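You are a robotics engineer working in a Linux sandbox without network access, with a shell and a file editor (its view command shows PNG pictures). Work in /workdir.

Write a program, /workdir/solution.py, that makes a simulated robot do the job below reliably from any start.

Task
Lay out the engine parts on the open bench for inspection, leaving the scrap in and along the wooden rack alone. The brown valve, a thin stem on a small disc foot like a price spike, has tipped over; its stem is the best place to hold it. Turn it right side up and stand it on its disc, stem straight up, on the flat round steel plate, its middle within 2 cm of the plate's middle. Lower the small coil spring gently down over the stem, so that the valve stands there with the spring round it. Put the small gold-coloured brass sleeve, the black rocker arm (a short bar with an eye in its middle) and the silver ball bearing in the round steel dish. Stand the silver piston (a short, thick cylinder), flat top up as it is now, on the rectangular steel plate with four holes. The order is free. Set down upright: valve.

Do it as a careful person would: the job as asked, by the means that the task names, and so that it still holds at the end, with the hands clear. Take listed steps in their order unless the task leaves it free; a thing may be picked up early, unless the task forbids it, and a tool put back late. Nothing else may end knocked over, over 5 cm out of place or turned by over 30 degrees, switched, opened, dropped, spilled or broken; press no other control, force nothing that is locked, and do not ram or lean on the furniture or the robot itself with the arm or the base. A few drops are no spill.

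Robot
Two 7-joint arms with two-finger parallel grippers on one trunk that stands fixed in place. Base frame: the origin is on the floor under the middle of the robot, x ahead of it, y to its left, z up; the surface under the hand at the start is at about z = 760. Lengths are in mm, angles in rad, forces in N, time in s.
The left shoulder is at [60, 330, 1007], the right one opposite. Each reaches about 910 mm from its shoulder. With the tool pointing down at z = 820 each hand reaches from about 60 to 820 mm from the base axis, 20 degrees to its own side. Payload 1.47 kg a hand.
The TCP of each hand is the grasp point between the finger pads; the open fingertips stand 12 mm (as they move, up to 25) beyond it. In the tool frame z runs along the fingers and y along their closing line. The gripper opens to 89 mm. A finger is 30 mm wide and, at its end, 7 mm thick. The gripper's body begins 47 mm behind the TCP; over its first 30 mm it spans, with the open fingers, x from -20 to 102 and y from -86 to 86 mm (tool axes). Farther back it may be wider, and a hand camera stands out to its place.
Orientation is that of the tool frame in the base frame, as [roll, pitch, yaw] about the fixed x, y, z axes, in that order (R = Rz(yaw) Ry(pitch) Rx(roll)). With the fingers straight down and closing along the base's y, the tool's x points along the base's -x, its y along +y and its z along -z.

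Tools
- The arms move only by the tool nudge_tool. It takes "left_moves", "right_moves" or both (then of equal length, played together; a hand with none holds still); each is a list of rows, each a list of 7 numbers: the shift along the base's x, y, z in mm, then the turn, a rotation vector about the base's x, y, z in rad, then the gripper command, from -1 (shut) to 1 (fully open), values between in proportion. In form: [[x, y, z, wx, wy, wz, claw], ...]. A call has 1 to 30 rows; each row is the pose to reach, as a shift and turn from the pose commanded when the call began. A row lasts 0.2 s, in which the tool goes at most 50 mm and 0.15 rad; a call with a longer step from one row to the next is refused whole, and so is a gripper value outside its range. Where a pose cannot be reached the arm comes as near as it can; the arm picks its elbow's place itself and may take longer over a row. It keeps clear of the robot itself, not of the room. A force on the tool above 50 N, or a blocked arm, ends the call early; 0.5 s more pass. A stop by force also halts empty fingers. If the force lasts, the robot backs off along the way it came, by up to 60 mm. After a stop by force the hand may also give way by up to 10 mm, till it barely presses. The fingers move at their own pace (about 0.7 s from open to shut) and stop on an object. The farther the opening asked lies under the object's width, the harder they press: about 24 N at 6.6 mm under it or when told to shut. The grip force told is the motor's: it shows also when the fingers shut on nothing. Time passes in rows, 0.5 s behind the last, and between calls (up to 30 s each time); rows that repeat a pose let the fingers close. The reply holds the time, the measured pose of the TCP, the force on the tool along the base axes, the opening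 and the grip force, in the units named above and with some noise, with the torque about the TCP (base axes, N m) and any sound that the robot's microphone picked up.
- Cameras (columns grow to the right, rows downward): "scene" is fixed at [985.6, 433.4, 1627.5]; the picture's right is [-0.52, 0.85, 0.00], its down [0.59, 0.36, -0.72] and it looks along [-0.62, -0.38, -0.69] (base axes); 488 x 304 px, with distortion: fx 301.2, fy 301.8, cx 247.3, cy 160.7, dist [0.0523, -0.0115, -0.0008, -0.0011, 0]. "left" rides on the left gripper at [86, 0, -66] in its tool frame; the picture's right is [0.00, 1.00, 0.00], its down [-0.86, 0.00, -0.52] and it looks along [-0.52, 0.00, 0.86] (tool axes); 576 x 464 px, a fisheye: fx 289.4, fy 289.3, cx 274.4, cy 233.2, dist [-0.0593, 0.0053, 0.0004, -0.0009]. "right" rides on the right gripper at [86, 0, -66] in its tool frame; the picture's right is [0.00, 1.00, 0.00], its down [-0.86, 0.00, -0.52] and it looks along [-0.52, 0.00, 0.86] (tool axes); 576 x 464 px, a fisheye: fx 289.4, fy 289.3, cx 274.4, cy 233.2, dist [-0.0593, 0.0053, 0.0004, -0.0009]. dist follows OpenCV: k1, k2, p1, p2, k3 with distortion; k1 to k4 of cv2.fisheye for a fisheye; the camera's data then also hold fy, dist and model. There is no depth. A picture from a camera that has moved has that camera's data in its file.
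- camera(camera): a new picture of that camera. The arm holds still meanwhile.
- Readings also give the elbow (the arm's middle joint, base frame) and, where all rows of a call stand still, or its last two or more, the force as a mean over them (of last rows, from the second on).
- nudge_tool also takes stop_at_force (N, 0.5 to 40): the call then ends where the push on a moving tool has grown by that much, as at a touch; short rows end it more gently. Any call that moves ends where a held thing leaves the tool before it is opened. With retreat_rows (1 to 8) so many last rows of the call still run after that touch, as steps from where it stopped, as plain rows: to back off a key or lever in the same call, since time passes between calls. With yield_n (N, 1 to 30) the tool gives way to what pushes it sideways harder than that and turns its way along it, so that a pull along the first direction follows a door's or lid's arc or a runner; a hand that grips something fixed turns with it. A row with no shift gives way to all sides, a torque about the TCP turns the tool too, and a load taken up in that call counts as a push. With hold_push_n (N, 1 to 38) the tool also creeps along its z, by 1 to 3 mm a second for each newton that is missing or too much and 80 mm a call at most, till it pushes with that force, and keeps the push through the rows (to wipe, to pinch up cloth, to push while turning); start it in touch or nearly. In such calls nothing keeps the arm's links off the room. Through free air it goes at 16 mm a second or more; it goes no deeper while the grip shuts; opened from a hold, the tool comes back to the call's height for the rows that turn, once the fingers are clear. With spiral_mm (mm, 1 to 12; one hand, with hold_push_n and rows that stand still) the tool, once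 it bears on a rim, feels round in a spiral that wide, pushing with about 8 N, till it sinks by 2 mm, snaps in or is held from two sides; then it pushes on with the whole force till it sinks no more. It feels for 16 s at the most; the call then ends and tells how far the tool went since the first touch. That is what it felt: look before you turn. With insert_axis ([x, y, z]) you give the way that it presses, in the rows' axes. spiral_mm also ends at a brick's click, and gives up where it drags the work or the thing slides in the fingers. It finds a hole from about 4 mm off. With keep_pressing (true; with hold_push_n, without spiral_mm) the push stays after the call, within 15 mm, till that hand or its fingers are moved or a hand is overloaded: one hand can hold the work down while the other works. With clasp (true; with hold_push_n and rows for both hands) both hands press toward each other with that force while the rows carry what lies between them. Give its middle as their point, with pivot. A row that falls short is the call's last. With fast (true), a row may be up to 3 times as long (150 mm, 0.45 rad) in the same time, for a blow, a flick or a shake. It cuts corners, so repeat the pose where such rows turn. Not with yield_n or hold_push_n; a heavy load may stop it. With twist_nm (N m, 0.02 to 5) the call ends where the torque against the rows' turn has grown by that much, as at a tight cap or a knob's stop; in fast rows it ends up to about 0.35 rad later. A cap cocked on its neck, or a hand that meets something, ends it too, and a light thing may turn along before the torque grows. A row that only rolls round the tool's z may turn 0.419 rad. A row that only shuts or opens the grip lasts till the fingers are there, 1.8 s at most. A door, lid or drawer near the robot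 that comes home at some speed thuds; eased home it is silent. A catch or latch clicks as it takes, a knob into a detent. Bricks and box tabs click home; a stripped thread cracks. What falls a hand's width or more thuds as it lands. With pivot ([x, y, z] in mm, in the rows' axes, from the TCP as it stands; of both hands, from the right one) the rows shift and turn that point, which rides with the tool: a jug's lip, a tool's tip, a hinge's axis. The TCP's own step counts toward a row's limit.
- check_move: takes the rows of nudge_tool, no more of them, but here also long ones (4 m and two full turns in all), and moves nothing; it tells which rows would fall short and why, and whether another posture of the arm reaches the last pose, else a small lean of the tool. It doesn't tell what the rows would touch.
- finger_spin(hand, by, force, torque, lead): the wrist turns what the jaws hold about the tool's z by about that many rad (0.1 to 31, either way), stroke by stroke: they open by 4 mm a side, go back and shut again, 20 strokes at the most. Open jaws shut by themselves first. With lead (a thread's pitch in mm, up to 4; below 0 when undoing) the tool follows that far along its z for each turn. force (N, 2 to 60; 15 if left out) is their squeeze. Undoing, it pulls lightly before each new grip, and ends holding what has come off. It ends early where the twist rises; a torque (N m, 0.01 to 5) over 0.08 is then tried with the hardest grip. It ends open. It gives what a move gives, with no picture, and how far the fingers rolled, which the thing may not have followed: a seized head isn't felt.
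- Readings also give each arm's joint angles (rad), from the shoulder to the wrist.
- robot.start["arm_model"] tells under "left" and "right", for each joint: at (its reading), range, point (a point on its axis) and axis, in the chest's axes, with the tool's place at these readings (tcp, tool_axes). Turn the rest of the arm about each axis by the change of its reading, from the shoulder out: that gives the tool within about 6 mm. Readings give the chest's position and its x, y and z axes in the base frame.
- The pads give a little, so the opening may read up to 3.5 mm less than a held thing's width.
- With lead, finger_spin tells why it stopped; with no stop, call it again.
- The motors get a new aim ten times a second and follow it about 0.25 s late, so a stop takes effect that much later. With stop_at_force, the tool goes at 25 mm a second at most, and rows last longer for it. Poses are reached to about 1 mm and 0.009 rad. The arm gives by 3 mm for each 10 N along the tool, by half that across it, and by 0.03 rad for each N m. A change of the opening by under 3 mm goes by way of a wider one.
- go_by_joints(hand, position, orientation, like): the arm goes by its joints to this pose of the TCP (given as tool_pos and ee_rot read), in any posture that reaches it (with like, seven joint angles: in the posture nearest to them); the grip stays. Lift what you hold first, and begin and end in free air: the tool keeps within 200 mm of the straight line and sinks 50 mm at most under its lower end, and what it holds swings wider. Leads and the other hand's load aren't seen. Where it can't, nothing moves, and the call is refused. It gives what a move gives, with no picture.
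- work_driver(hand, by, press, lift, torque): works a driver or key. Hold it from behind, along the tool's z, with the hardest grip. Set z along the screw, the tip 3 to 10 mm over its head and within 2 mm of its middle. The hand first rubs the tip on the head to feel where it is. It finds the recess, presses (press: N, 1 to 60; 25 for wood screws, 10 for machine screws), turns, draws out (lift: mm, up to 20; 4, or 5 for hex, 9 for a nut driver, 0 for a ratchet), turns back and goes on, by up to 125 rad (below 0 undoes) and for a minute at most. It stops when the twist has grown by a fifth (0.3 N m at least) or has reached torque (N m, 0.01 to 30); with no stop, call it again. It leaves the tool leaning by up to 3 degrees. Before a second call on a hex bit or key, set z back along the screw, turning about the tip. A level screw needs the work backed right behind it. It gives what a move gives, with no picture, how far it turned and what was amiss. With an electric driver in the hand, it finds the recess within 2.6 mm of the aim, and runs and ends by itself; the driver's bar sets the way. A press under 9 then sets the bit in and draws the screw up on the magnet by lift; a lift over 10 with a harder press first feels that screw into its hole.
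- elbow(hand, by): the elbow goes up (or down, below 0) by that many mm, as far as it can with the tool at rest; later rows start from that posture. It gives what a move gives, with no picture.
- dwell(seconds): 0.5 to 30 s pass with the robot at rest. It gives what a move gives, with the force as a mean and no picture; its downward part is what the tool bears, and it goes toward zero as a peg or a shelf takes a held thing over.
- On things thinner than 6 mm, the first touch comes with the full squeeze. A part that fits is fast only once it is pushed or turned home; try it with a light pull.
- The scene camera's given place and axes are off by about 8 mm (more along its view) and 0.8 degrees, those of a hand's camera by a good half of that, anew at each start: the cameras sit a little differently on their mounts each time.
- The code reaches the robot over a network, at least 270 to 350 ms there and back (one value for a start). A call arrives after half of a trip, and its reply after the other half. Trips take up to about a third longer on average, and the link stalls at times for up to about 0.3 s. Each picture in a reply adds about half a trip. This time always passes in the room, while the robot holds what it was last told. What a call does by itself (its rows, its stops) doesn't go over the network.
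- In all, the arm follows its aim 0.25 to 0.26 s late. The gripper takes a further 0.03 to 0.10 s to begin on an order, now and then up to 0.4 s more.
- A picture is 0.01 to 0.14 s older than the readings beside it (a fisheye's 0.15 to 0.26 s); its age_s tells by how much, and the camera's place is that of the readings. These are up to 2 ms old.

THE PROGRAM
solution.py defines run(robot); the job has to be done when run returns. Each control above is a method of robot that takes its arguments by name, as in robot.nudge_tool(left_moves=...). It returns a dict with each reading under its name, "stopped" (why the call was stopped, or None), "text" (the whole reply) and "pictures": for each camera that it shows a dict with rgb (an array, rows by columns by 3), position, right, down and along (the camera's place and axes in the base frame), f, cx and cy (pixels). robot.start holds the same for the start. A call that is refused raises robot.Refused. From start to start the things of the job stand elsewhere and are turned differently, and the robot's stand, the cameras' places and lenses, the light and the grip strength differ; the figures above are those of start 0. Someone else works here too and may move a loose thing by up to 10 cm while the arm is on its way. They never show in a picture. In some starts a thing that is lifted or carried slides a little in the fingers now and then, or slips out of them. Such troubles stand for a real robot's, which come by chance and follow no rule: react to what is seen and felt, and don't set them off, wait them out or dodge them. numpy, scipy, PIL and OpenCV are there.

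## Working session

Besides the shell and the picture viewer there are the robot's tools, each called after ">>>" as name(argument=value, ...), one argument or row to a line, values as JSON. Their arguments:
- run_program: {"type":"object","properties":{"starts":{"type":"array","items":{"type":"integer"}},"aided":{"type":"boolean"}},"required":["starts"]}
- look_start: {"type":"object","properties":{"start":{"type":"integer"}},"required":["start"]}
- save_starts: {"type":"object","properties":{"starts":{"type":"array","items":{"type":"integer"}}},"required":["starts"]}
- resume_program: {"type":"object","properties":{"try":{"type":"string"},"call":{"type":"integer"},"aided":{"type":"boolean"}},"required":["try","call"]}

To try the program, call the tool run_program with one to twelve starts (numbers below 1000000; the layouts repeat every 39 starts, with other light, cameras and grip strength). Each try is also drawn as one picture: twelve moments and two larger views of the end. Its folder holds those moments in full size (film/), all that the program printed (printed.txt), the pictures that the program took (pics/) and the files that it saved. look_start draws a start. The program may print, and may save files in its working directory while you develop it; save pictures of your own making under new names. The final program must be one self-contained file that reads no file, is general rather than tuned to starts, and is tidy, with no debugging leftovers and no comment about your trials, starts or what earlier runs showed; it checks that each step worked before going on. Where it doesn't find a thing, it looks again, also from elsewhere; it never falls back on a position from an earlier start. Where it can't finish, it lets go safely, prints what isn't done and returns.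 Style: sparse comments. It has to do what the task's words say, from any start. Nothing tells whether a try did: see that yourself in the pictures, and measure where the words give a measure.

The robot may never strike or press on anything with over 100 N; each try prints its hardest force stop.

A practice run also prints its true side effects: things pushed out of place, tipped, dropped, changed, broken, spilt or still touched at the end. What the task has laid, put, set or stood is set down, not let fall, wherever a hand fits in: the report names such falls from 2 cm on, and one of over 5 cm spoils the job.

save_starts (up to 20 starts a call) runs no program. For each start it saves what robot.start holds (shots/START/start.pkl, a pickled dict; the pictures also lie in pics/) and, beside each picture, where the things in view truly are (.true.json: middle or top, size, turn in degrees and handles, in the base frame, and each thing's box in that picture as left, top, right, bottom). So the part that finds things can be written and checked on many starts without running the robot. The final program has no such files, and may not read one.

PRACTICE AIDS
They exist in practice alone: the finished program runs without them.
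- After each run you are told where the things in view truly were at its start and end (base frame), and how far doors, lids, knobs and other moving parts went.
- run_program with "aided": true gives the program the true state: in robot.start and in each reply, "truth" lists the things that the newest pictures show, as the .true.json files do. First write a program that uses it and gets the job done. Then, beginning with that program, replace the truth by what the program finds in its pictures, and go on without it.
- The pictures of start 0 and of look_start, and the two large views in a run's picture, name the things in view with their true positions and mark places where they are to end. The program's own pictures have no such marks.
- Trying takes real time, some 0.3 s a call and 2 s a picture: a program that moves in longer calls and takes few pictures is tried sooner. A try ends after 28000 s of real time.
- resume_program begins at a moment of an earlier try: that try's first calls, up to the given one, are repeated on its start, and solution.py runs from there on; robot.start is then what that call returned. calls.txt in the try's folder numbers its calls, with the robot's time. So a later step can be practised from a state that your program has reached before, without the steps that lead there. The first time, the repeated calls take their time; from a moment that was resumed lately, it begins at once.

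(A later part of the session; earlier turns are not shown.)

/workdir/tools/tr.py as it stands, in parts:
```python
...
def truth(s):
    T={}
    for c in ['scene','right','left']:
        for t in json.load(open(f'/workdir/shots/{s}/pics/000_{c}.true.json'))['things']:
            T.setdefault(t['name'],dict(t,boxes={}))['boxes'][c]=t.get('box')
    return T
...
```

```bash
cd /workdir; cat > tools/vis0.py <<'E'
import numpy as np, cv2, pickle, time
from scipy.spatial.transform import Rotation as Rot
from scipy.optimize import least_squares
BENCH=760.0
class View:
    def __init__(s,hand,pic,opening,mounts):
        s.hand=hand; s.rgb=np.asarray(pic['rgb']); s.mounts=mounts; s.opening=opening
        s.p0=np.array(pic['position'],float)
        s.R0=Rot.from_matrix(np.array([pic['right'],pic['down'],pic['along']],float).T).as_matrix()
        s.f=np.array([pic['f'],pic.get('fy',pic['f'])]); s.c=np.array([pic['cx'],pic['cy']]); s.k=np.array(pic['dist'],float)[:4]
        s.log=np.log(s.rgb.astype(np.float32)+12)
    def pose(s,m=None):
        m=s.mounts[s.hand] if m is None else m
        return s.p0+s.R0@m[:3], s.R0@Rot.from_rotvec(m[3:]).as_matrix()
    def lens(s,q):
        r=np.hypot(q[...,0],q[...,1])+1e-9; t=np.arctan2(r,q[...,2]); t2=t*t; k=s.k
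        d=t*(1+t2*(k[0]+t2*(k[1]+t2*(k[2]+t2*k[3]))))
        return q[...,:2]*(d/r)[...,None]*s.f+s.c, t
    def project(s,P):
        p,R=s.pose(); return s.lens((P-p)@R)
    def rays(s,uv):
        x=(uv-s.c)/s.f; d=np.linalg.norm(x,axis=-1)+1e-12; t=d.copy(); k=s.k
        for _ in range(8):
            t2=t*t; t=d/(1+t2*(k[0]+t2*(k[1]+t2*(k[2]+t2*k[3]))))
        return np.concatenate([x*(np.sin(t)/d)[...,None],np.cos(t)[...,None]],-1)
def load(path):
    L=pickle.load(open(path,'rb')); M={'left':np.zeros(6),'right':np.zeros(6)}; V=[]; last=None
    for tag,r in L:
        if 'left_opening' in r: last=r
        for h,p in r.get('pictures',{}).items():
            if h!='scene':
                v=View(h,p,last[h+'_opening'],M); v.tag=tag; v.truth={t['name']:t for t in r.get('truth',[])}; v.reading=last; V.append(v)
    return V,M
E
cat > tools/t1.py <<'E'
import sys; sys.path.insert(0,'/workdir/tools')
from vis0 import *
V,M=load('runs/005_start23/log.pkl')
X,Y=np.meshgrid(np.arange(150,1000,1.0),np.arange(-600,700,1.0),indexing='ij')
P=np.stack([X,Y,X*0+760],-1)
T=[]
for v in V:
    if v.tag!='survey': continue
    uv,t=v.project(P); uv=uv.astype(np.float32)
    o=cv2.remap(v.rgb,uv[...,0],uv[...,1],cv2.INTER_LINEAR); o[t>1.15]=0
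    T.append(cv2.resize(o,None,fx=0.45,fy=0.45,interpolation=cv2.INTER_AREA))
cv2.imwrite('view/s.png',np.vstack([np.hstack(T[i:i+3]) for i in range(0,12,3)])[:,:,::-1])
E
python3 tools/t1.py
```

```text
(no output)
```

View /workdir/view/s.png

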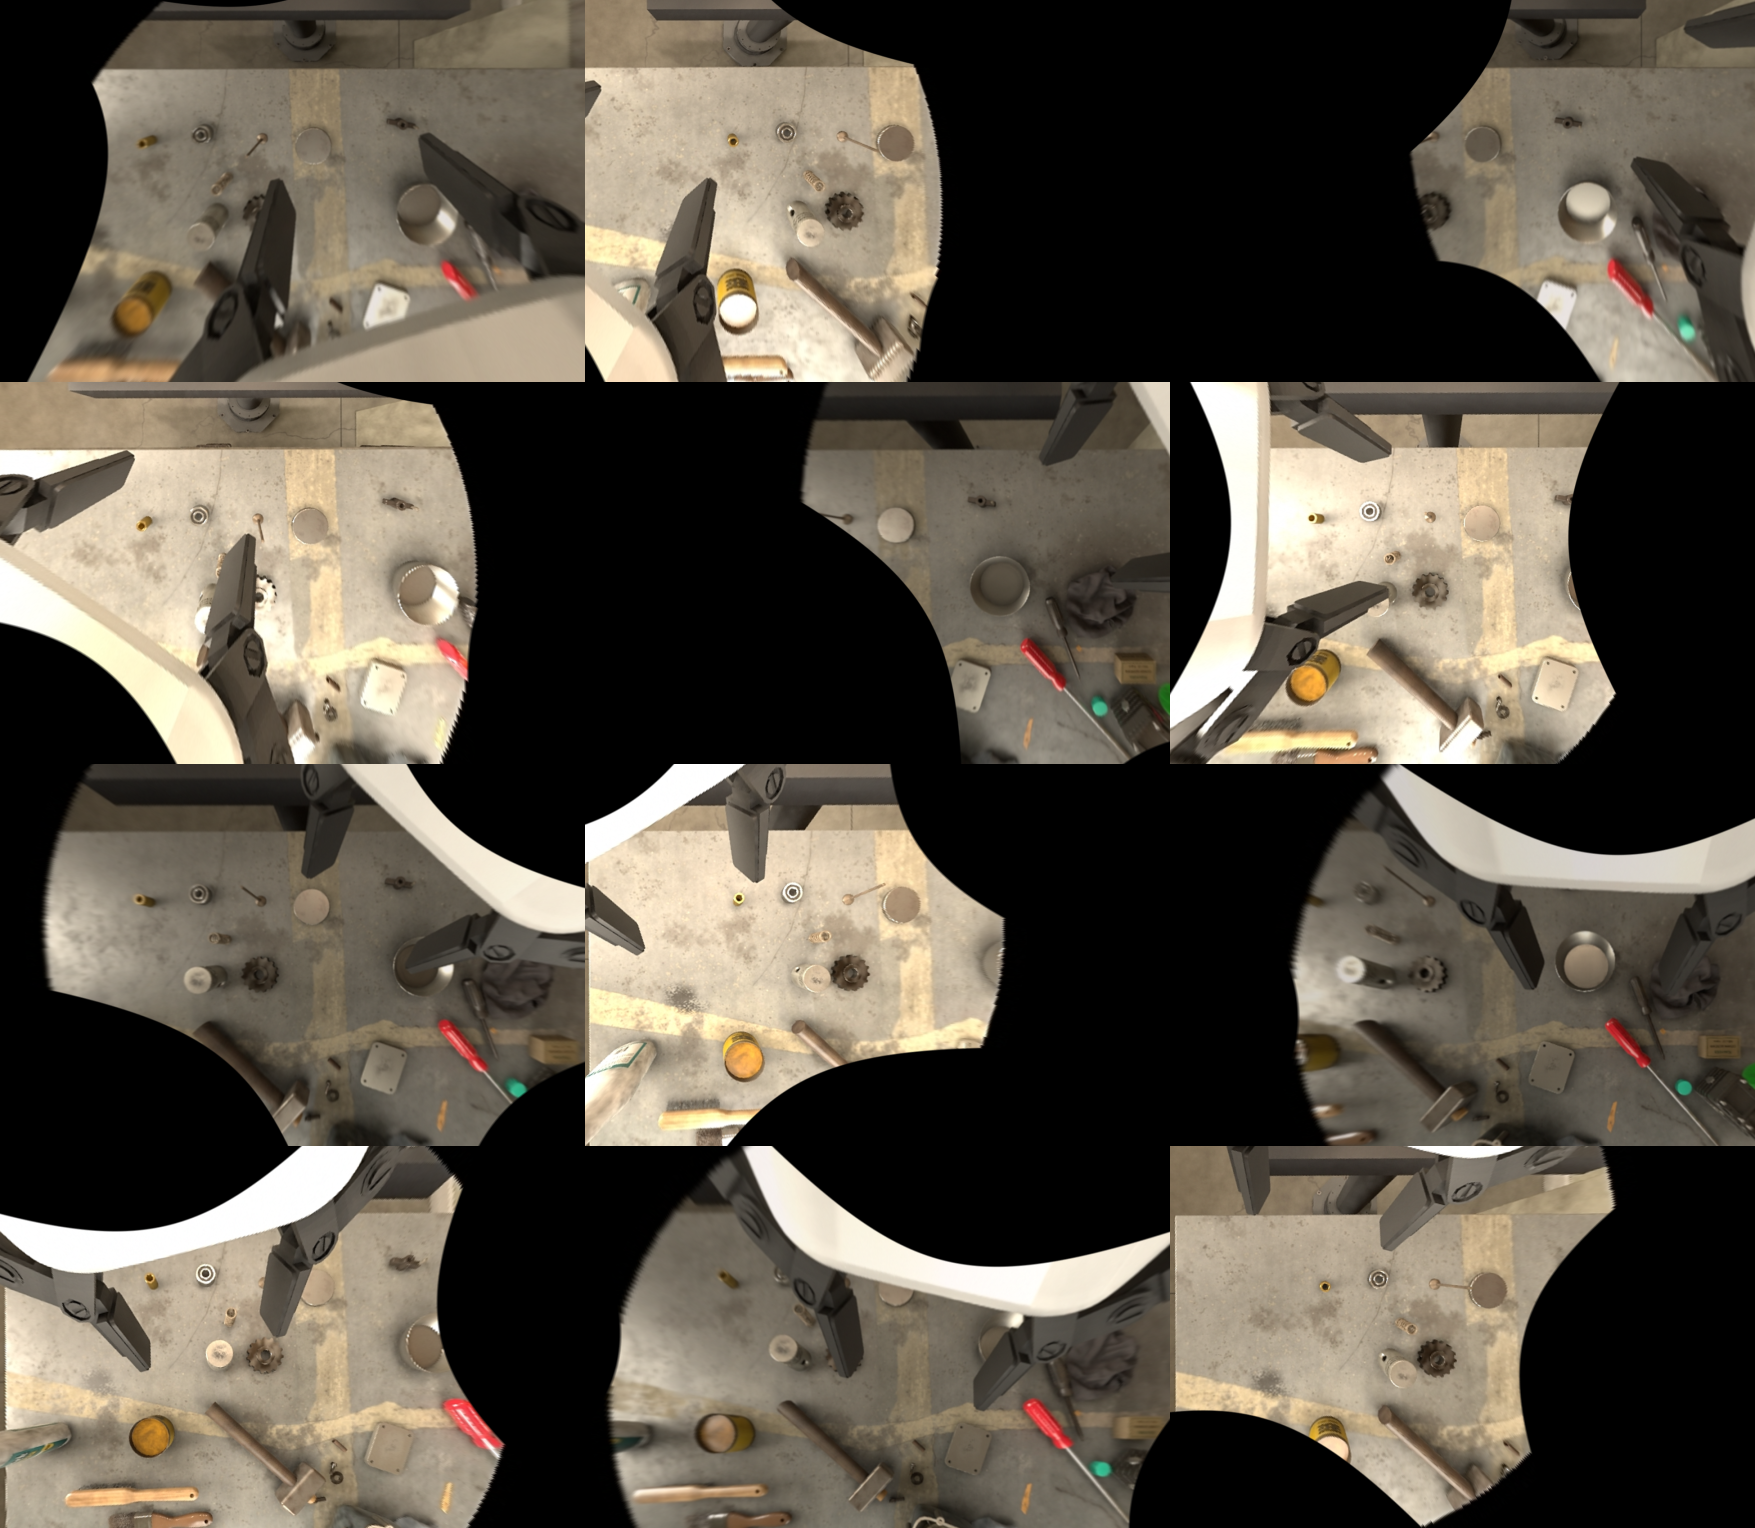

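```bash
cd /workdir; cat >> tools/vis0.py <<'E'
def tip_depth(o): return np.interp(o,[0,18,31,45,58,71,89],[24.6,25.3,25.0,23.7,21.7,18.7,12.2])
def crude_mask(v):
    H,W=v.rgb.shape[:2]; m=np.zeros((H,W),np.float32)
    yy,xx=np.mgrid[:H,:W]
    m[(np.hypot(xx-v.c[0],yy-v.c[1])<280)&(yy<255)]=1
    return m
def ortho(v,img,x0,y0,nx,ny,res,z):
    X,Y=np.meshgrid(x0+res*np.arange(nx,dtype=np.float32),y0+res*np.arange(ny,dtype=np.float32),indexing='ij')
    uv,t=v.project(np.stack([X,Y,X*0+z],-1)); uv=uv.astype(np.float32)
    return [cv2.remap(i,uv[...,0],uv[...,1],cv2.INTER_LINEAR) for i in img]
def calibrate(V,M,verbose=True):
    x0,y0,res=240,-520,1.5; nx,ny=440,760
    zb=BENCH
    for search in (14,3):
        O=[]
        for v in V:
            g,m=ortho(v,[v.log.mean(2),crude_mask(v)],x0,y0,nx,ny,res,zb)
            hp=cv2.GaussianBlur(g,(0,0),0.8)-cv2.GaussianBlur(g,(0,0),5)
            p,_=v.pose()
            X,Y=np.meshgrid(x0+res*np.arange(nx),y0+res*np.arange(ny),indexing='ij')
            ok=(m>0.99)&(np.hypot(X-p[0],Y-p[1])<1.3*(p[2]-zb))
            O.append((np.tanh(hp/0.04),cv2.erode(ok.astype(np.uint8),np.ones((37,37)))>0))
        H=16; pairs=[]; e=H+search+1
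        for i in range(e,nx-e,22):
            for j in range(e,ny-e,22):
                P=np.array([x0+res*i,y0+res*j,zb])
                seen=sorted((k for k in range(len(V)) if O[k][1][i,j]),key=lambda k:np.linalg.norm(V[k].p0-P))
                if len(seen)<2: continue
                a=seen[0]; T=O[a][0][i-H:i+H+1,j-H:j+H+1]
                for b in seen[1:]:
                    r=cv2.matchTemplate(O[b][0][i-H-search:i+H+search+1,j-H-search:j+H+search+1],T,cv2.TM_CCOEFF_NORMED)
                    u,w=np.unravel_index(r.argmax(),r.shape)
                    if r[u,w]<0.5 or min(u,w)==0 or max(u,w)==2*search: continue
                    cu=r[u-1,w]-2*r[u,w]+r[u+1,w]; cw=r[u,w-1]-2*r[u,w]+r[u,w+1]
                    if max(cu,cw)>-0.04: continue
                    d=np.array([u-search+(r[u-1,w]-r[u+1,w])/(2*cu),w-search+(r[u,w-1]-r[u,w+1])/(2*cw),0])*res
                    ray=lambda k,Q:(lambda p,R:(Q-p)@R)(*V[k].pose())
                    pairs.append((a,b,*ray(a,P),*ray(b,P+d)))
        A=np.array(pairs); ia,ib=A[:,0].astype(int),A[:,1].astype(int)
        def resid(x):
            ms={'left':x[:6],'right':x[6:12]}
            ps=[v.pose(ms[v.hand]) for v in V]; p=np.array([q[0] for q in ps]); R=np.array([q[1] for q in ps])
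            def hit(i,r):
                d=np.einsum('nij,nj->ni',R[i],r); return p[i,:2]+d[:,:2]*((x[12]-p[i,2])/d[:,2])[:,None]
            return np.r_[(hit(ia,A[:,2:5])-hit(ib,A[:,5:8])).ravel(),x[:12]/np.tile([6,6,6,.015,.015,.015],2)*0.3]
        x=np.r_[M['left'],M['right'],zb]
        for fs in (3,0.5):
            x=least_squares(resid,x,loss='cauchy',f_scale=fs,x_scale=np.r_[np.tile([1,1,1,.003,.003,.003],2),1]).x
        M['left'],M['right'],zb=x[:6],x[6:12],x[12]
        r=resid(x)[:-12]
        if verbose: print(len(A),'med %.2f'%np.median(np.abs(r)),np.round(x[:3],1),np.round(x[3:6],4),np.round(x[6:9],1),np.round(x[9:12],4),'%.2f'%zb)
    return zb
E
cat > tools/t2.py <<'E'
import sys,glob; sys.path.insert(0,'/workdir/tools')
from vis0 import *
C={}
for f in sorted(glob.glob('runs/005_*/log.pkl')):
    V,M=load(f); t=time.time()
    calibrate([v for v in V if v.tag=='survey'],M); print(f,time.time()-t); C[f]=M
pickle.dump(C,open('mounts.pkl','wb'))
E
python3 tools/t2.py
```

```text
702 med 0.34 [ 3.7 -1.1 -4.9] [ 0.005  -0.0006  0.0079] [3.8 5.6 7.1] [ 0.011  -0.0088 -0.0022] 762.38
658 med 0.31 [ 3.8 -1.2 -5.4] [ 0.0044 -0.0008  0.0077] [3.7 5.6 6.8] [ 0.0107 -0.0088 -0.0021] 762.68
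runs/005_start0/log.pkl 3.253122091293335
715 med 0.39 [ 0.6  0.2 -7.4] [ 0.0027 -0.0014  0.0073] [-1.5  1.4 -7.5] [-0.0001 -0.0035  0.0082] 762.10
718 med 0.34 [ 0.6  0.2 -7.1] [ 0.0027 -0.0015  0.0073] [-1.5  1.5 -7.2] [ 0.0004 -0.0036  0.0081] 761.90
runs/005_start1/log.pkl 2.943742275238037
709 med 0.32 [ 0.3  4.2 -6.8] [-0.0003 -0.0041 -0.0036] [-3.7  5.   4.8] [-0.0011  0.0045  0.006 ] 758.85
719 med 0.24 [ 0.2  4.1 -6.4] [-0.0004 -0.0038 -0.0036] [-3.7  5.   5.3] [-0.0012  0.0046  0.0059] 758.38
runs/005_start13/log.pkl 3.7472541332244873
732 med 0.25 [-1.2 -2.2  2.2] [ 0.0006 -0.0032  0.0028] [-2.1  0.2 -1.6] [ 0.0058 -0.0036  0.0043] 761.85
684 med 0.19 [-1.2 -2.3  2.2] [ 0.0005 -0.0032  0.0029] [-2.   0.2 -1.7] [ 0.0056 -0.0038  0.0043] 761.88
runs/005_start16/log.pkl 3.5110044479370117
700 med 0.31 [ 2.5  1.4 -0.7] [-0.0045  0.0053  0.    ] [ 1.4 -3.1  3.5] [-0.0047 -0.0068 -0.003 ] 758.63
683 med 0.28 [ 2.5  1.2 -1. ] [-0.005   0.0055 -0.    ] [ 1.5 -3.1  3.3] [-0.0048 -0.0071 -0.003 ] 758.82
runs/005_start18/log.pkl 2.6885292530059814
690 med 0.26 [-2.5 -0.9  3.6] [ 0.0042 -0.001  -0.0008] [ 7.6 -1.9  4.2] [0.0016 0.0006 0.0028] 754.98
663 med 0.21 [-2.4 -1.   3.4] [ 0.0039 -0.0015 -0.0009] [ 7.5 -1.8  4.2] [0.0019 0.0008 0.0029] 755.10
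runs/005_start23/log.pkl 2.52691650390625
661 med 0.36 [-1.2 -0.6  4.6] [-0.      0.0015  0.001 ] [-2.1 -1.7  3.8] [-0.0005  0.0048  0.0036] 755.76
632 med 0.31 [-1.3 -0.7  4.8] [-0.0003  0.0015  0.0009] [-2.2 -1.7  4.1] [-0.0004  0.005   0.0037] 755.50
runs/005_start27/log.pkl 2.5452804565429688
647 med 0.28 [ 1.3  1.  -1.4] [-0.0056  0.0009  0.0007] [-7.   3.6 -0.3] [-0.0055 -0.0008  0.0068] 761.48
653 med 0.21 [ 1.3  1.1 -1.1] [-0.0055  0.0008  0.0005] [-7.   3.4 -0.2] [-0.0059 -0.0006  0.0068] 761.22
runs/005_start29/log.pkl 3.4328627586364746
660 med 0.27 [6.1 1.5 2.2] [ 0.0057 -0.0028  0.0049] [1.2 0.2 0.5] [0.0054 0.0091 0.0057] 763.46
649 med 0.23 [6.3 1.6 2.2] [ 0.0058 -0.0033  0.0048] [1.2 0.2 0.4] [0.0054 0.009  0.0055] 763.56
runs/005_start33/log.pkl 3.0357656478881836
656 med 0.32 [0.9 2.6 1.1] [-0.0053  0.0013 -0.0053] [3.5 1.  3.4] [-0.0007  0.0074 -0.0019] 764.38
663 med 0.27 [0.9 2.6 1.2] [-0.0051  0.0012 -0.0053] [3.5 0.9 3.4] [-0.0008  0.0074 -0.0019] 764.28
runs/005_start35/log.pkl 3.529193878173828
710 med 0.23 [ 2.2 -3.6 -0.9] [ 0.0099 -0.0011 -0.0001] [ 2.2 -0.   3.7] [-0.0002 -0.0091  0.0108] 761.97
655 med 0.20 [ 2.1 -3.4 -0.6] [ 0.0107 -0.0009 -0.    ] [ 2.3 -0.   3.9] [-0.0002 -0.0091  0.0108] 761.78
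runs/005_start6/log.pkl 3.0094048976898193
717 med 0.35 [ 3.4  2.3 -3.6] [-0.0043 -0.003  -0.0058] [ 2.7 -1.8 -5.1] [ 0.0038 -0.0143  0.0003] 764.98
697 med 0.28 [ 3.3  2.2 -3.3] [-0.0043 -0.0028 -0.0056] [ 2.8 -1.9 -4.9] [ 0.0034 -0.0143  0.0004] 764.65
runs/005_start7/log.pkl 2.60744309425354
```

```bash
cd /workdir; python3 - <<'E'
import re
s=open('tools/vis0.py').read()
s=s.replace("Rot.from_rotvec(m[3:])","Rot.from_rotvec(m[3:6])")
s=s.replace("""t2=t*t; k=s.k
        d=t*(1+t2*(k[0]+t2*(k[1]+t2*(k[2]+t2*k[3]))))
        return q[...,:2]*(d/r)[...,None]*s.f+s.c, t""","""t2=t*t; f,c,k=s.intr()
        d=t*(1+t2*(k[0]+t2*(k[1]+t2*(k[2]+t2*k[3]))))
        return q[...,:2]*(d/r)[...,None]*f+c, t
    def intr(s,m=None):
        m=s.mounts[s.hand] if m is None else m
        return s.f*(1+m[6]),s.c+m[7:9],s.k+[m[9],0,0,0]""")
s=s.replace("""def rays(s,uv):
        x=(uv-s.c)/s.f; d=np.linalg.norm(x,axis=-1)+1e-12; t=d.copy(); k=s.k""","""def rays(s,uv,m=None):
        f,c,k=s.intr(m); x=(uv-c)/f; d=np.linalg.norm(x,axis=-1)+1e-12; t=d.copy()""")
s=s.replace("np.zeros(6)","np.zeros(10)")
s=s.replace("""                    ray=lambda k,Q:(lambda p,R:(Q-p)@R)(*V[k].pose())
                    pairs.append((a,b,*ray(a,P),*ray(b,P+d)))""","""                    pairs.append((a,b,*V[a].project(P)[0],*V[b].project(P+d)[0]))""")
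s=s.replace("ms={'left':x[:6],'right':x[6:12]}","ms={'left':x[:10],'right':x[10:20]}")
s=s.replace("""def hit(i,r):
                d=np.einsum('nij,nj->ni',R[i],r); return p[i,:2]+d[:,:2]*((x[12]-p[i,2])/d[:,2])[:,None]
            return np.r_[(hit(ia,A[:,2:5])-hit(ib,A[:,5:8])).ravel(),x[:12]/np.tile([6,6,6,.015,.015,.015],2)*0.3]""","""def hit(i,uv):
                r=np.zeros((len(i),3))
                for h in ms:
                    sel=hands[i]==h; r[sel]=V[list(hands).index(h)].rays(uv[sel],ms[h])
                d=np.einsum('nij,nj->ni',R[i],r); return p[i,:2]+d[:,:2]*((x[20]-p[i,2])/d[:,2])[:,None]
            return np.r_[(hit(ia,A[:,2:4])-hit(ib,A[:,4:6])).ravel(),x[:20]/np.tile(SIG,2)*0.3]""")
s=s.replace("        def resid(x):","        hands=np.array([v.hand for v in V]); SIG=np.array([6,6,6,.015,.015,.015,.02,4,4,.01])\n        def resid(x):")
s=s.replace("np.r_[np.tile([1,1,1,.003,.003,.003],2),1]","np.r_[np.tile(SIG,2),5]").replace("x[:6],x[6:12],x[12]","x[:10],x[10:20],x[20]").replace("[:-12]","[:-20]")
s=re.sub(r"if verbose: print.*","if verbose and search==3: print(len(A),'med %.2f'%np.median(np.abs(r)),'z %.2f'%zb,*[' '.join('%.1f'%a for a in M[h]*[1,1,1,1e3,1e3,1e3,1e3,1,1,1e3])+' |' for h in M])",s)
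open('tools/vis0.py','w').write(s)
E
python3 tools/t2.py | grep -v runs
```

```text
654 med 0.29 z 762.16 3.8 -1.3 -7.2 2.0 -1.4 7.4 5.9 -0.2 0.6 -2.8 | 3.5 5.5 9.3 8.3 -3.3 -1.2 -5.5 1.3 0.6 2.7 |
711 med 0.31 z 761.86 0.8 -0.0 -6.5 3.4 -5.6 6.8 -1.5 -1.0 -0.3 0.2 | -2.1 2.2 -1.2 -1.6 1.1 8.9 -17.7 0.8 1.0 10.7 |
720 med 0.23 z 757.99 0.1 3.9 -9.8 -3.1 -3.0 -3.4 10.3 0.2 0.5 -5.2 | -3.6 5.0 7.6 -2.1 1.4 5.4 -5.6 -0.8 0.3 3.0 |
687 med 0.19 z 761.53 -1.3 -2.8 1.0 0.6 -1.4 3.0 4.8 0.4 -0.3 -3.1 | -2.1 0.2 -2.1 4.9 -2.1 4.5 1.9 0.4 0.2 -0.7 |
698 med 0.26 z 758.26 2.4 0.8 -4.5 -4.7 5.1 -0.1 11.5 -0.1 -0.3 -6.2 | 1.8 -3.6 -1.5 -7.2 -7.4 -2.9 15.4 0.1 0.2 -8.9 |
669 med 0.20 z 754.55 -2.5 -1.3 1.6 3.4 0.9 -0.6 6.7 0.5 -0.0 -3.9 | 7.6 -1.9 3.4 -2.1 0.4 2.9 3.9 -0.1 0.9 -2.5 |
659 med 0.29 z 754.92 -1.4 -0.9 2.0 -0.5 2.9 1.2 9.7 0.3 -0.1 -4.9 | -1.5 -1.9 -1.5 -4.1 -1.2 2.8 17.0 -1.3 0.8 -8.7 |
664 med 0.21 z 760.88 1.1 0.8 -5.3 -8.1 2.1 0.8 12.5 0.2 0.5 -6.5 | -7.3 3.8 2.7 -7.1 1.0 7.0 -7.5 0.3 0.6 4.8 |
650 med 0.21 z 763.47 6.3 1.5 5.5 9.3 -3.0 4.8 -9.0 0.1 -0.9 4.3 | 1.2 0.6 -2.1 5.1 10.8 5.8 6.2 0.5 0.4 -1.4 |
669 med 0.26 z 764.38 1.0 2.8 2.5 -3.3 0.7 -5.5 -4.5 -0.0 -0.3 3.0 | 3.5 1.3 1.3 1.0 9.1 -1.6 5.4 0.5 -0.2 -1.8 |
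662 med 0.17 z 761.75 2.2 -3.5 -3.1 9.4 -2.7 -0.4 7.2 -0.5 0.2 -3.7 | 2.1 -0.1 3.3 -0.2 -4.1 11.5 1.9 1.2 -0.0 -1.0 |
704 med 0.26 z 764.13 3.1 1.7 -3.6 -3.0 0.7 -5.3 2.6 0.8 -0.6 -2.2 | 2.8 -1.7 -8.7 3.6 -9.8 1.3 12.2 1.2 0.1 -5.8 |
```

```bash
cd /workdir; python3 - <<'E'
s=open('tools/vis0.py').read()
s=s.replace("x[:20]/np.tile(SIG,2)*0.3]","x[:20]/np.tile(SIG,2)*0.3]").replace("((x[20]-p[i,2])","((BENCH-p[i,2])").replace("[6,6,6,.015,.015,.015,.02,4,4,.01]","[6,6,6,.015,.015,.015,1e-5,1e-3,1e-3,1e-5]")
open('tools/vis0.py','w').write(s)
E
python3 tools/t2.py | grep -v runs
cat > tools/t3.py <<'E'
import sys,glob; sys.path.insert(0,'/workdir/tools')
from vis0 import *
C=pickle.load(open('mounts.pkl','rb'))
HT={'ball bearing':12,'valve spring':36,'burnt valve':2,'brass bush':20,'thrust plate':6,'piston':45,'sump plate':8,'steel parts dish':26,'rocker arm':20}
rows=[]
for f in [f'runs/005_start{s}/log.pkl' for s in sys.argv[1:]]:
    V,M=load(f); M.update(C[f]); row=[]
    for v in V:
        if v.tag in HT:
            c=v.truth[v.tag]['centre']; w=70 if v.tag in('sump plate','steel parts dish') else 47.5 if v.tag in ('thrust plate',) else 38
            res=w/95
            o,=ortho(v,[v.rgb],c[0]-w,c[1]-w,191,191,res,760+HT[v.tag])
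            for d in (0,):
                cv2.line(o,(95,92),(95,98),(255,0,0)); cv2.line(o,(92,95),(98,95),(255,0,0))
            row.append(o)
    rows.append(np.hstack(row))
cv2.imwrite('view/s.png',np.vstack(rows)[:,:,::-1])
E
python3 tools/t3.py 0 1 7 16 23 33 35
```

```text
659 med 0.32 z 760.00 3.9 -1.6 -2.7 4.5 -1.2 7.6 0.0 0.0 0.0 0.0 | 4.0 5.4 9.5 11.1 -9.1 -2.2 -0.0 0.0 0.0 -0.0 |
717 med 0.33 z 760.00 0.5 -0.3 -5.4 2.3 -1.5 7.3 -0.0 -0.0 0.0 -0.0 | -1.3 1.3 -5.4 0.4 -3.6 8.1 -0.0 0.0 0.0 0.0 |
719 med 0.25 z 760.00 0.2 4.4 -7.9 -0.2 -3.7 -3.5 0.0 -0.0 0.0 0.0 | -3.9 5.2 3.7 -1.3 4.8 5.9 -0.0 -0.0 0.0 -0.0 |
681 med 0.21 z 760.00 -1.2 -2.7 4.0 0.1 -3.4 2.7 -0.0 0.0 -0.0 -0.0 | -1.8 -0.1 0.1 5.6 -4.0 4.4 0.0 0.0 0.0 0.0 |
683 med 0.27 z 760.00 2.5 1.4 -2.1 -4.9 5.5 0.1 0.0 -0.0 -0.0 0.0 | 1.4 -3.0 2.1 -5.0 -7.0 -3.0 -0.0 -0.0 -0.0 -0.0 |
661 med 0.28 z 760.00 -2.1 0.1 -1.3 4.5 -1.2 -0.8 0.0 -0.0 -0.0 0.0 | 6.9 -1.2 -0.6 1.7 1.3 3.0 -0.0 -0.0 0.0 -0.0 |
635 med 0.32 z 760.00 -1.0 -0.1 0.4 -0.2 1.4 0.6 0.0 -0.0 -0.0 0.0 | -2.4 -1.0 -0.2 0.0 4.9 4.0 0.0 -0.0 0.0 0.0 |
652 med 0.23 z 760.00 1.2 0.8 0.0 -5.8 0.7 0.5 0.0 0.0 0.0 0.0 | -6.9 3.3 1.0 -5.9 -0.7 6.8 -0.0 0.0 0.0 0.0 |
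657 med 0.28 z 760.00 6.2 0.6 5.5 4.7 -3.6 4.4 -0.0 0.0 -0.0 -0.0 | 1.6 -0.3 3.8 5.4 8.6 5.7 0.0 0.0 -0.0 0.0 |
659 med 0.28 z 760.00 0.7 1.8 5.3 -5.5 1.2 -5.3 0.0 0.0 -0.0 0.0 | 4.1 0.3 7.6 -1.1 7.1 -1.9 0.0 0.0 -0.0 0.0 |
654 med 0.21 z 760.00 2.1 -3.8 1.1 10.4 -1.0 -0.1 0.0 0.0 0.0 -0.0 | 2.5 -0.3 5.7 -0.2 -9.3 10.8 0.0 0.0 -0.0 0.0 |
696 med 0.31 z 760.00 3.2 0.7 0.9 -6.1 -3.0 -5.9 -0.0 0.0 -0.0 -0.0 | 3.2 -2.6 -0.4 3.0 -14.5 0.6 0.0 0.0 -0.0 0.0 |
```

View /workdir/view/s.png

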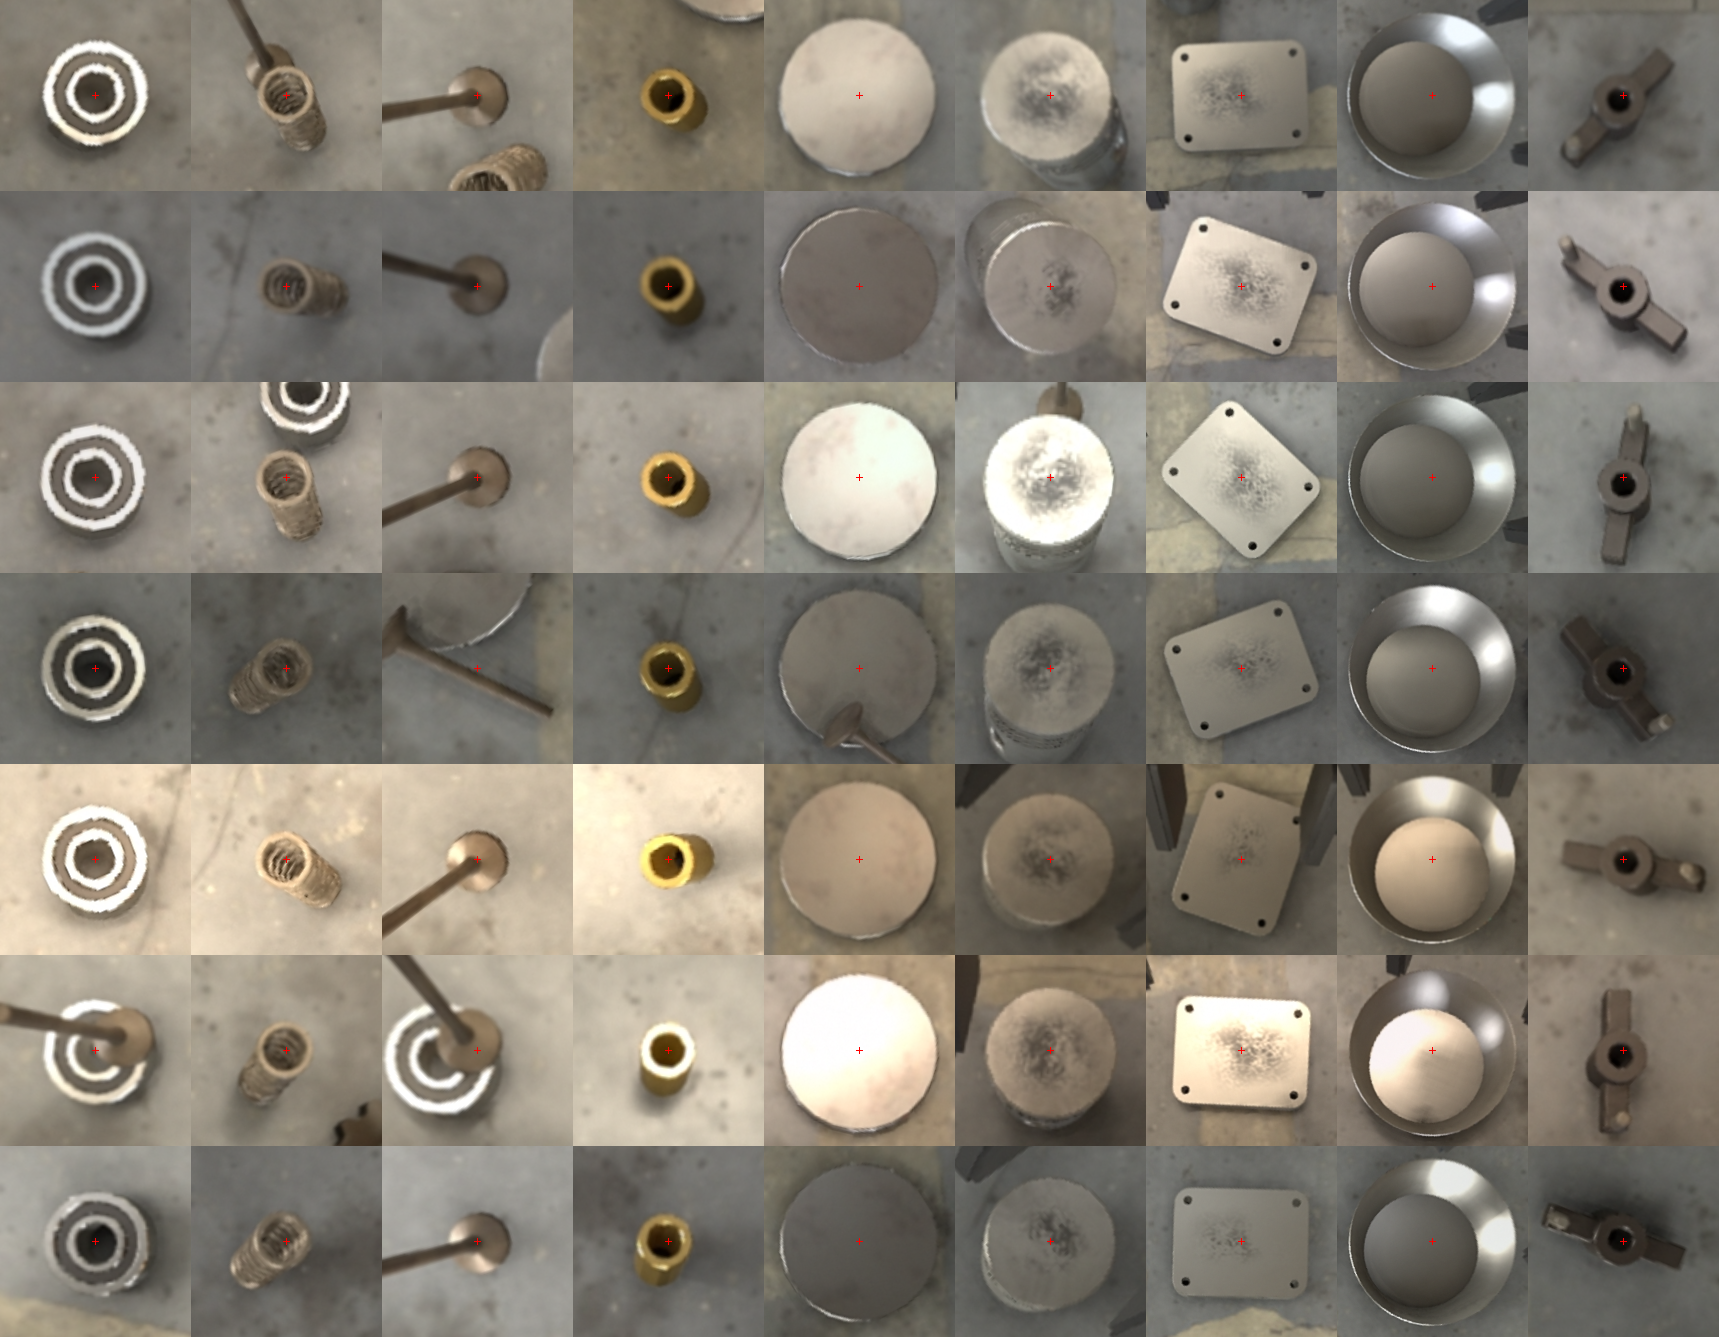

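```bash
cd /workdir; cp tools/vis0.py tools/vis0b.py; sed -i 's/((BENCH-p\[i,2\])/((x[20]-p[i,2])/' tools/vis0b.py; cat > tools/t4.py <<'E'
import sys,glob; sys.path.insert(0,'/workdir/tools')
from vis0b import *
import vis0b
for s in (23,7,35,27):
  for h in ('left','right'):
    V,M=load(f'runs/005_start{s}/log.pkl')
    VV=[v for v in V if v.hand==h and v.tag!='start']
    o=[v for v in V if v.hand!=h][:1]
    o[0].p0=o[0].p0+[5000,0,0]
    print(s,h,end=' '); calibrate(VV+o,M)
E
python3 tools/t4.py
cat > tools/t5.py <<'E'
import sys,glob; sys.path.insert(0,'/workdir/tools')
from vis0 import *
C=pickle.load(open('mounts.pkl','rb'))
items=[(0,'ball bearing',12,25),(0,'valve spring',36,25),(0,'burnt valve',2,25),(0,'brass bush',20,25),(1,'rocker arm',16,35),(16,'burnt valve',10,50),(7,'rocker arm',12,35),(1,'piston',45,35),(33,'sump plate',8,60),(23,'steel parts dish',26,70),(23,'steel parts dish',2,70),(0,'thrust plate',6,50)]
T=[]
for s,n,h,w in items:
    f=f'runs/005_start{s}/log.pkl'; V,M=load(f); M.update(C[f])
    v=[v for v in V if v.tag==n][0]; c=v.truth[n]['centre']; res=w/200
    o,=ortho(v,[v.rgb],c[0]-w,c[1]-w,401,401,res,760+h)
    o=np.clip(o*(150/o.mean()),0,255).astype(np.uint8)
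    for k in range(-w//5*5,w+1,5):
        u=int(round(200+k/res)); L=6 if k%10==0 else 3
        cv2.line(o,(u,200-L),(u,200+L),(255,0,0)); cv2.line(o,(200-L,u),(200+L,u),(255,0,0))
    cv2.putText(o,f'{n} h={h}',(2,14),0,0.5,(0,0,255),1); T.append(o)
cv2.imwrite('view/s.png',np.vstack([np.hstack(T[i:i+4]) for i in range(0,12,4)])[:,:,::-1])
E
python3 tools/t5.py
```

```text
23 left 317 med 0.25 z 759.69 -1.8 -0.3 -1.3 3.9 -1.5 0.5 -0.0 0.0 -0.0 -0.0 | 0.0 0.0 0.0 0.0 0.0 0.0 0.0 0.0 0.0 0.0 |
23 right 400 med 0.22 z 761.17 0.0 0.0 0.0 0.0 0.0 0.0 0.0 0.0 0.0 0.0 | 6.7 -1.6 -2.4 0.9 1.8 4.2 -0.0 0.0 0.0 -0.0 |
7 left 357 med 0.24 z 761.01 2.5 1.2 0.1 -5.5 -2.1 -6.8 0.0 0.0 -0.0 -0.0 | 0.0 0.0 0.0 0.0 0.0 0.0 0.0 0.0 0.0 0.0 |
7 right 398 med 0.16 z 760.90 0.0 0.0 0.0 0.0 0.0 0.0 0.0 0.0 0.0 0.0 | 2.3 -1.7 -0.6 4.6 -13.6 -0.5 0.0 0.0 0.0 0.0 |
35 left 327 med 0.20 z 760.94 -0.2 2.0 4.7 -6.0 2.2 -6.5 0.0 0.0 -0.0 0.0 | 0.0 0.0 0.0 0.0 0.0 0.0 0.0 0.0 0.0 0.0 |
35 right 364 med 0.19 z 761.08 0.0 0.0 0.0 0.0 0.0 0.0 0.0 0.0 0.0 0.0 | 2.6 1.4 7.3 1.3 9.2 -2.9 0.0 0.0 0.0 0.0 |
27 left 324 med 0.27 z 760.84 -1.1 0.7 0.1 0.3 2.1 2.7 0.0 0.0 0.0 -0.0 | 0.0 0.0 0.0 0.0 0.0 0.0 0.0 0.0 0.0 0.0 |
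27 right 371 med 0.28 z 761.24 0.0 0.0 0.0 0.0 0.0 0.0 0.0 0.0 0.0 0.0 | -2.6 -0.6 -1.4 0.6 5.6 6.1 0.0 0.0 0.0 0.0 |
```

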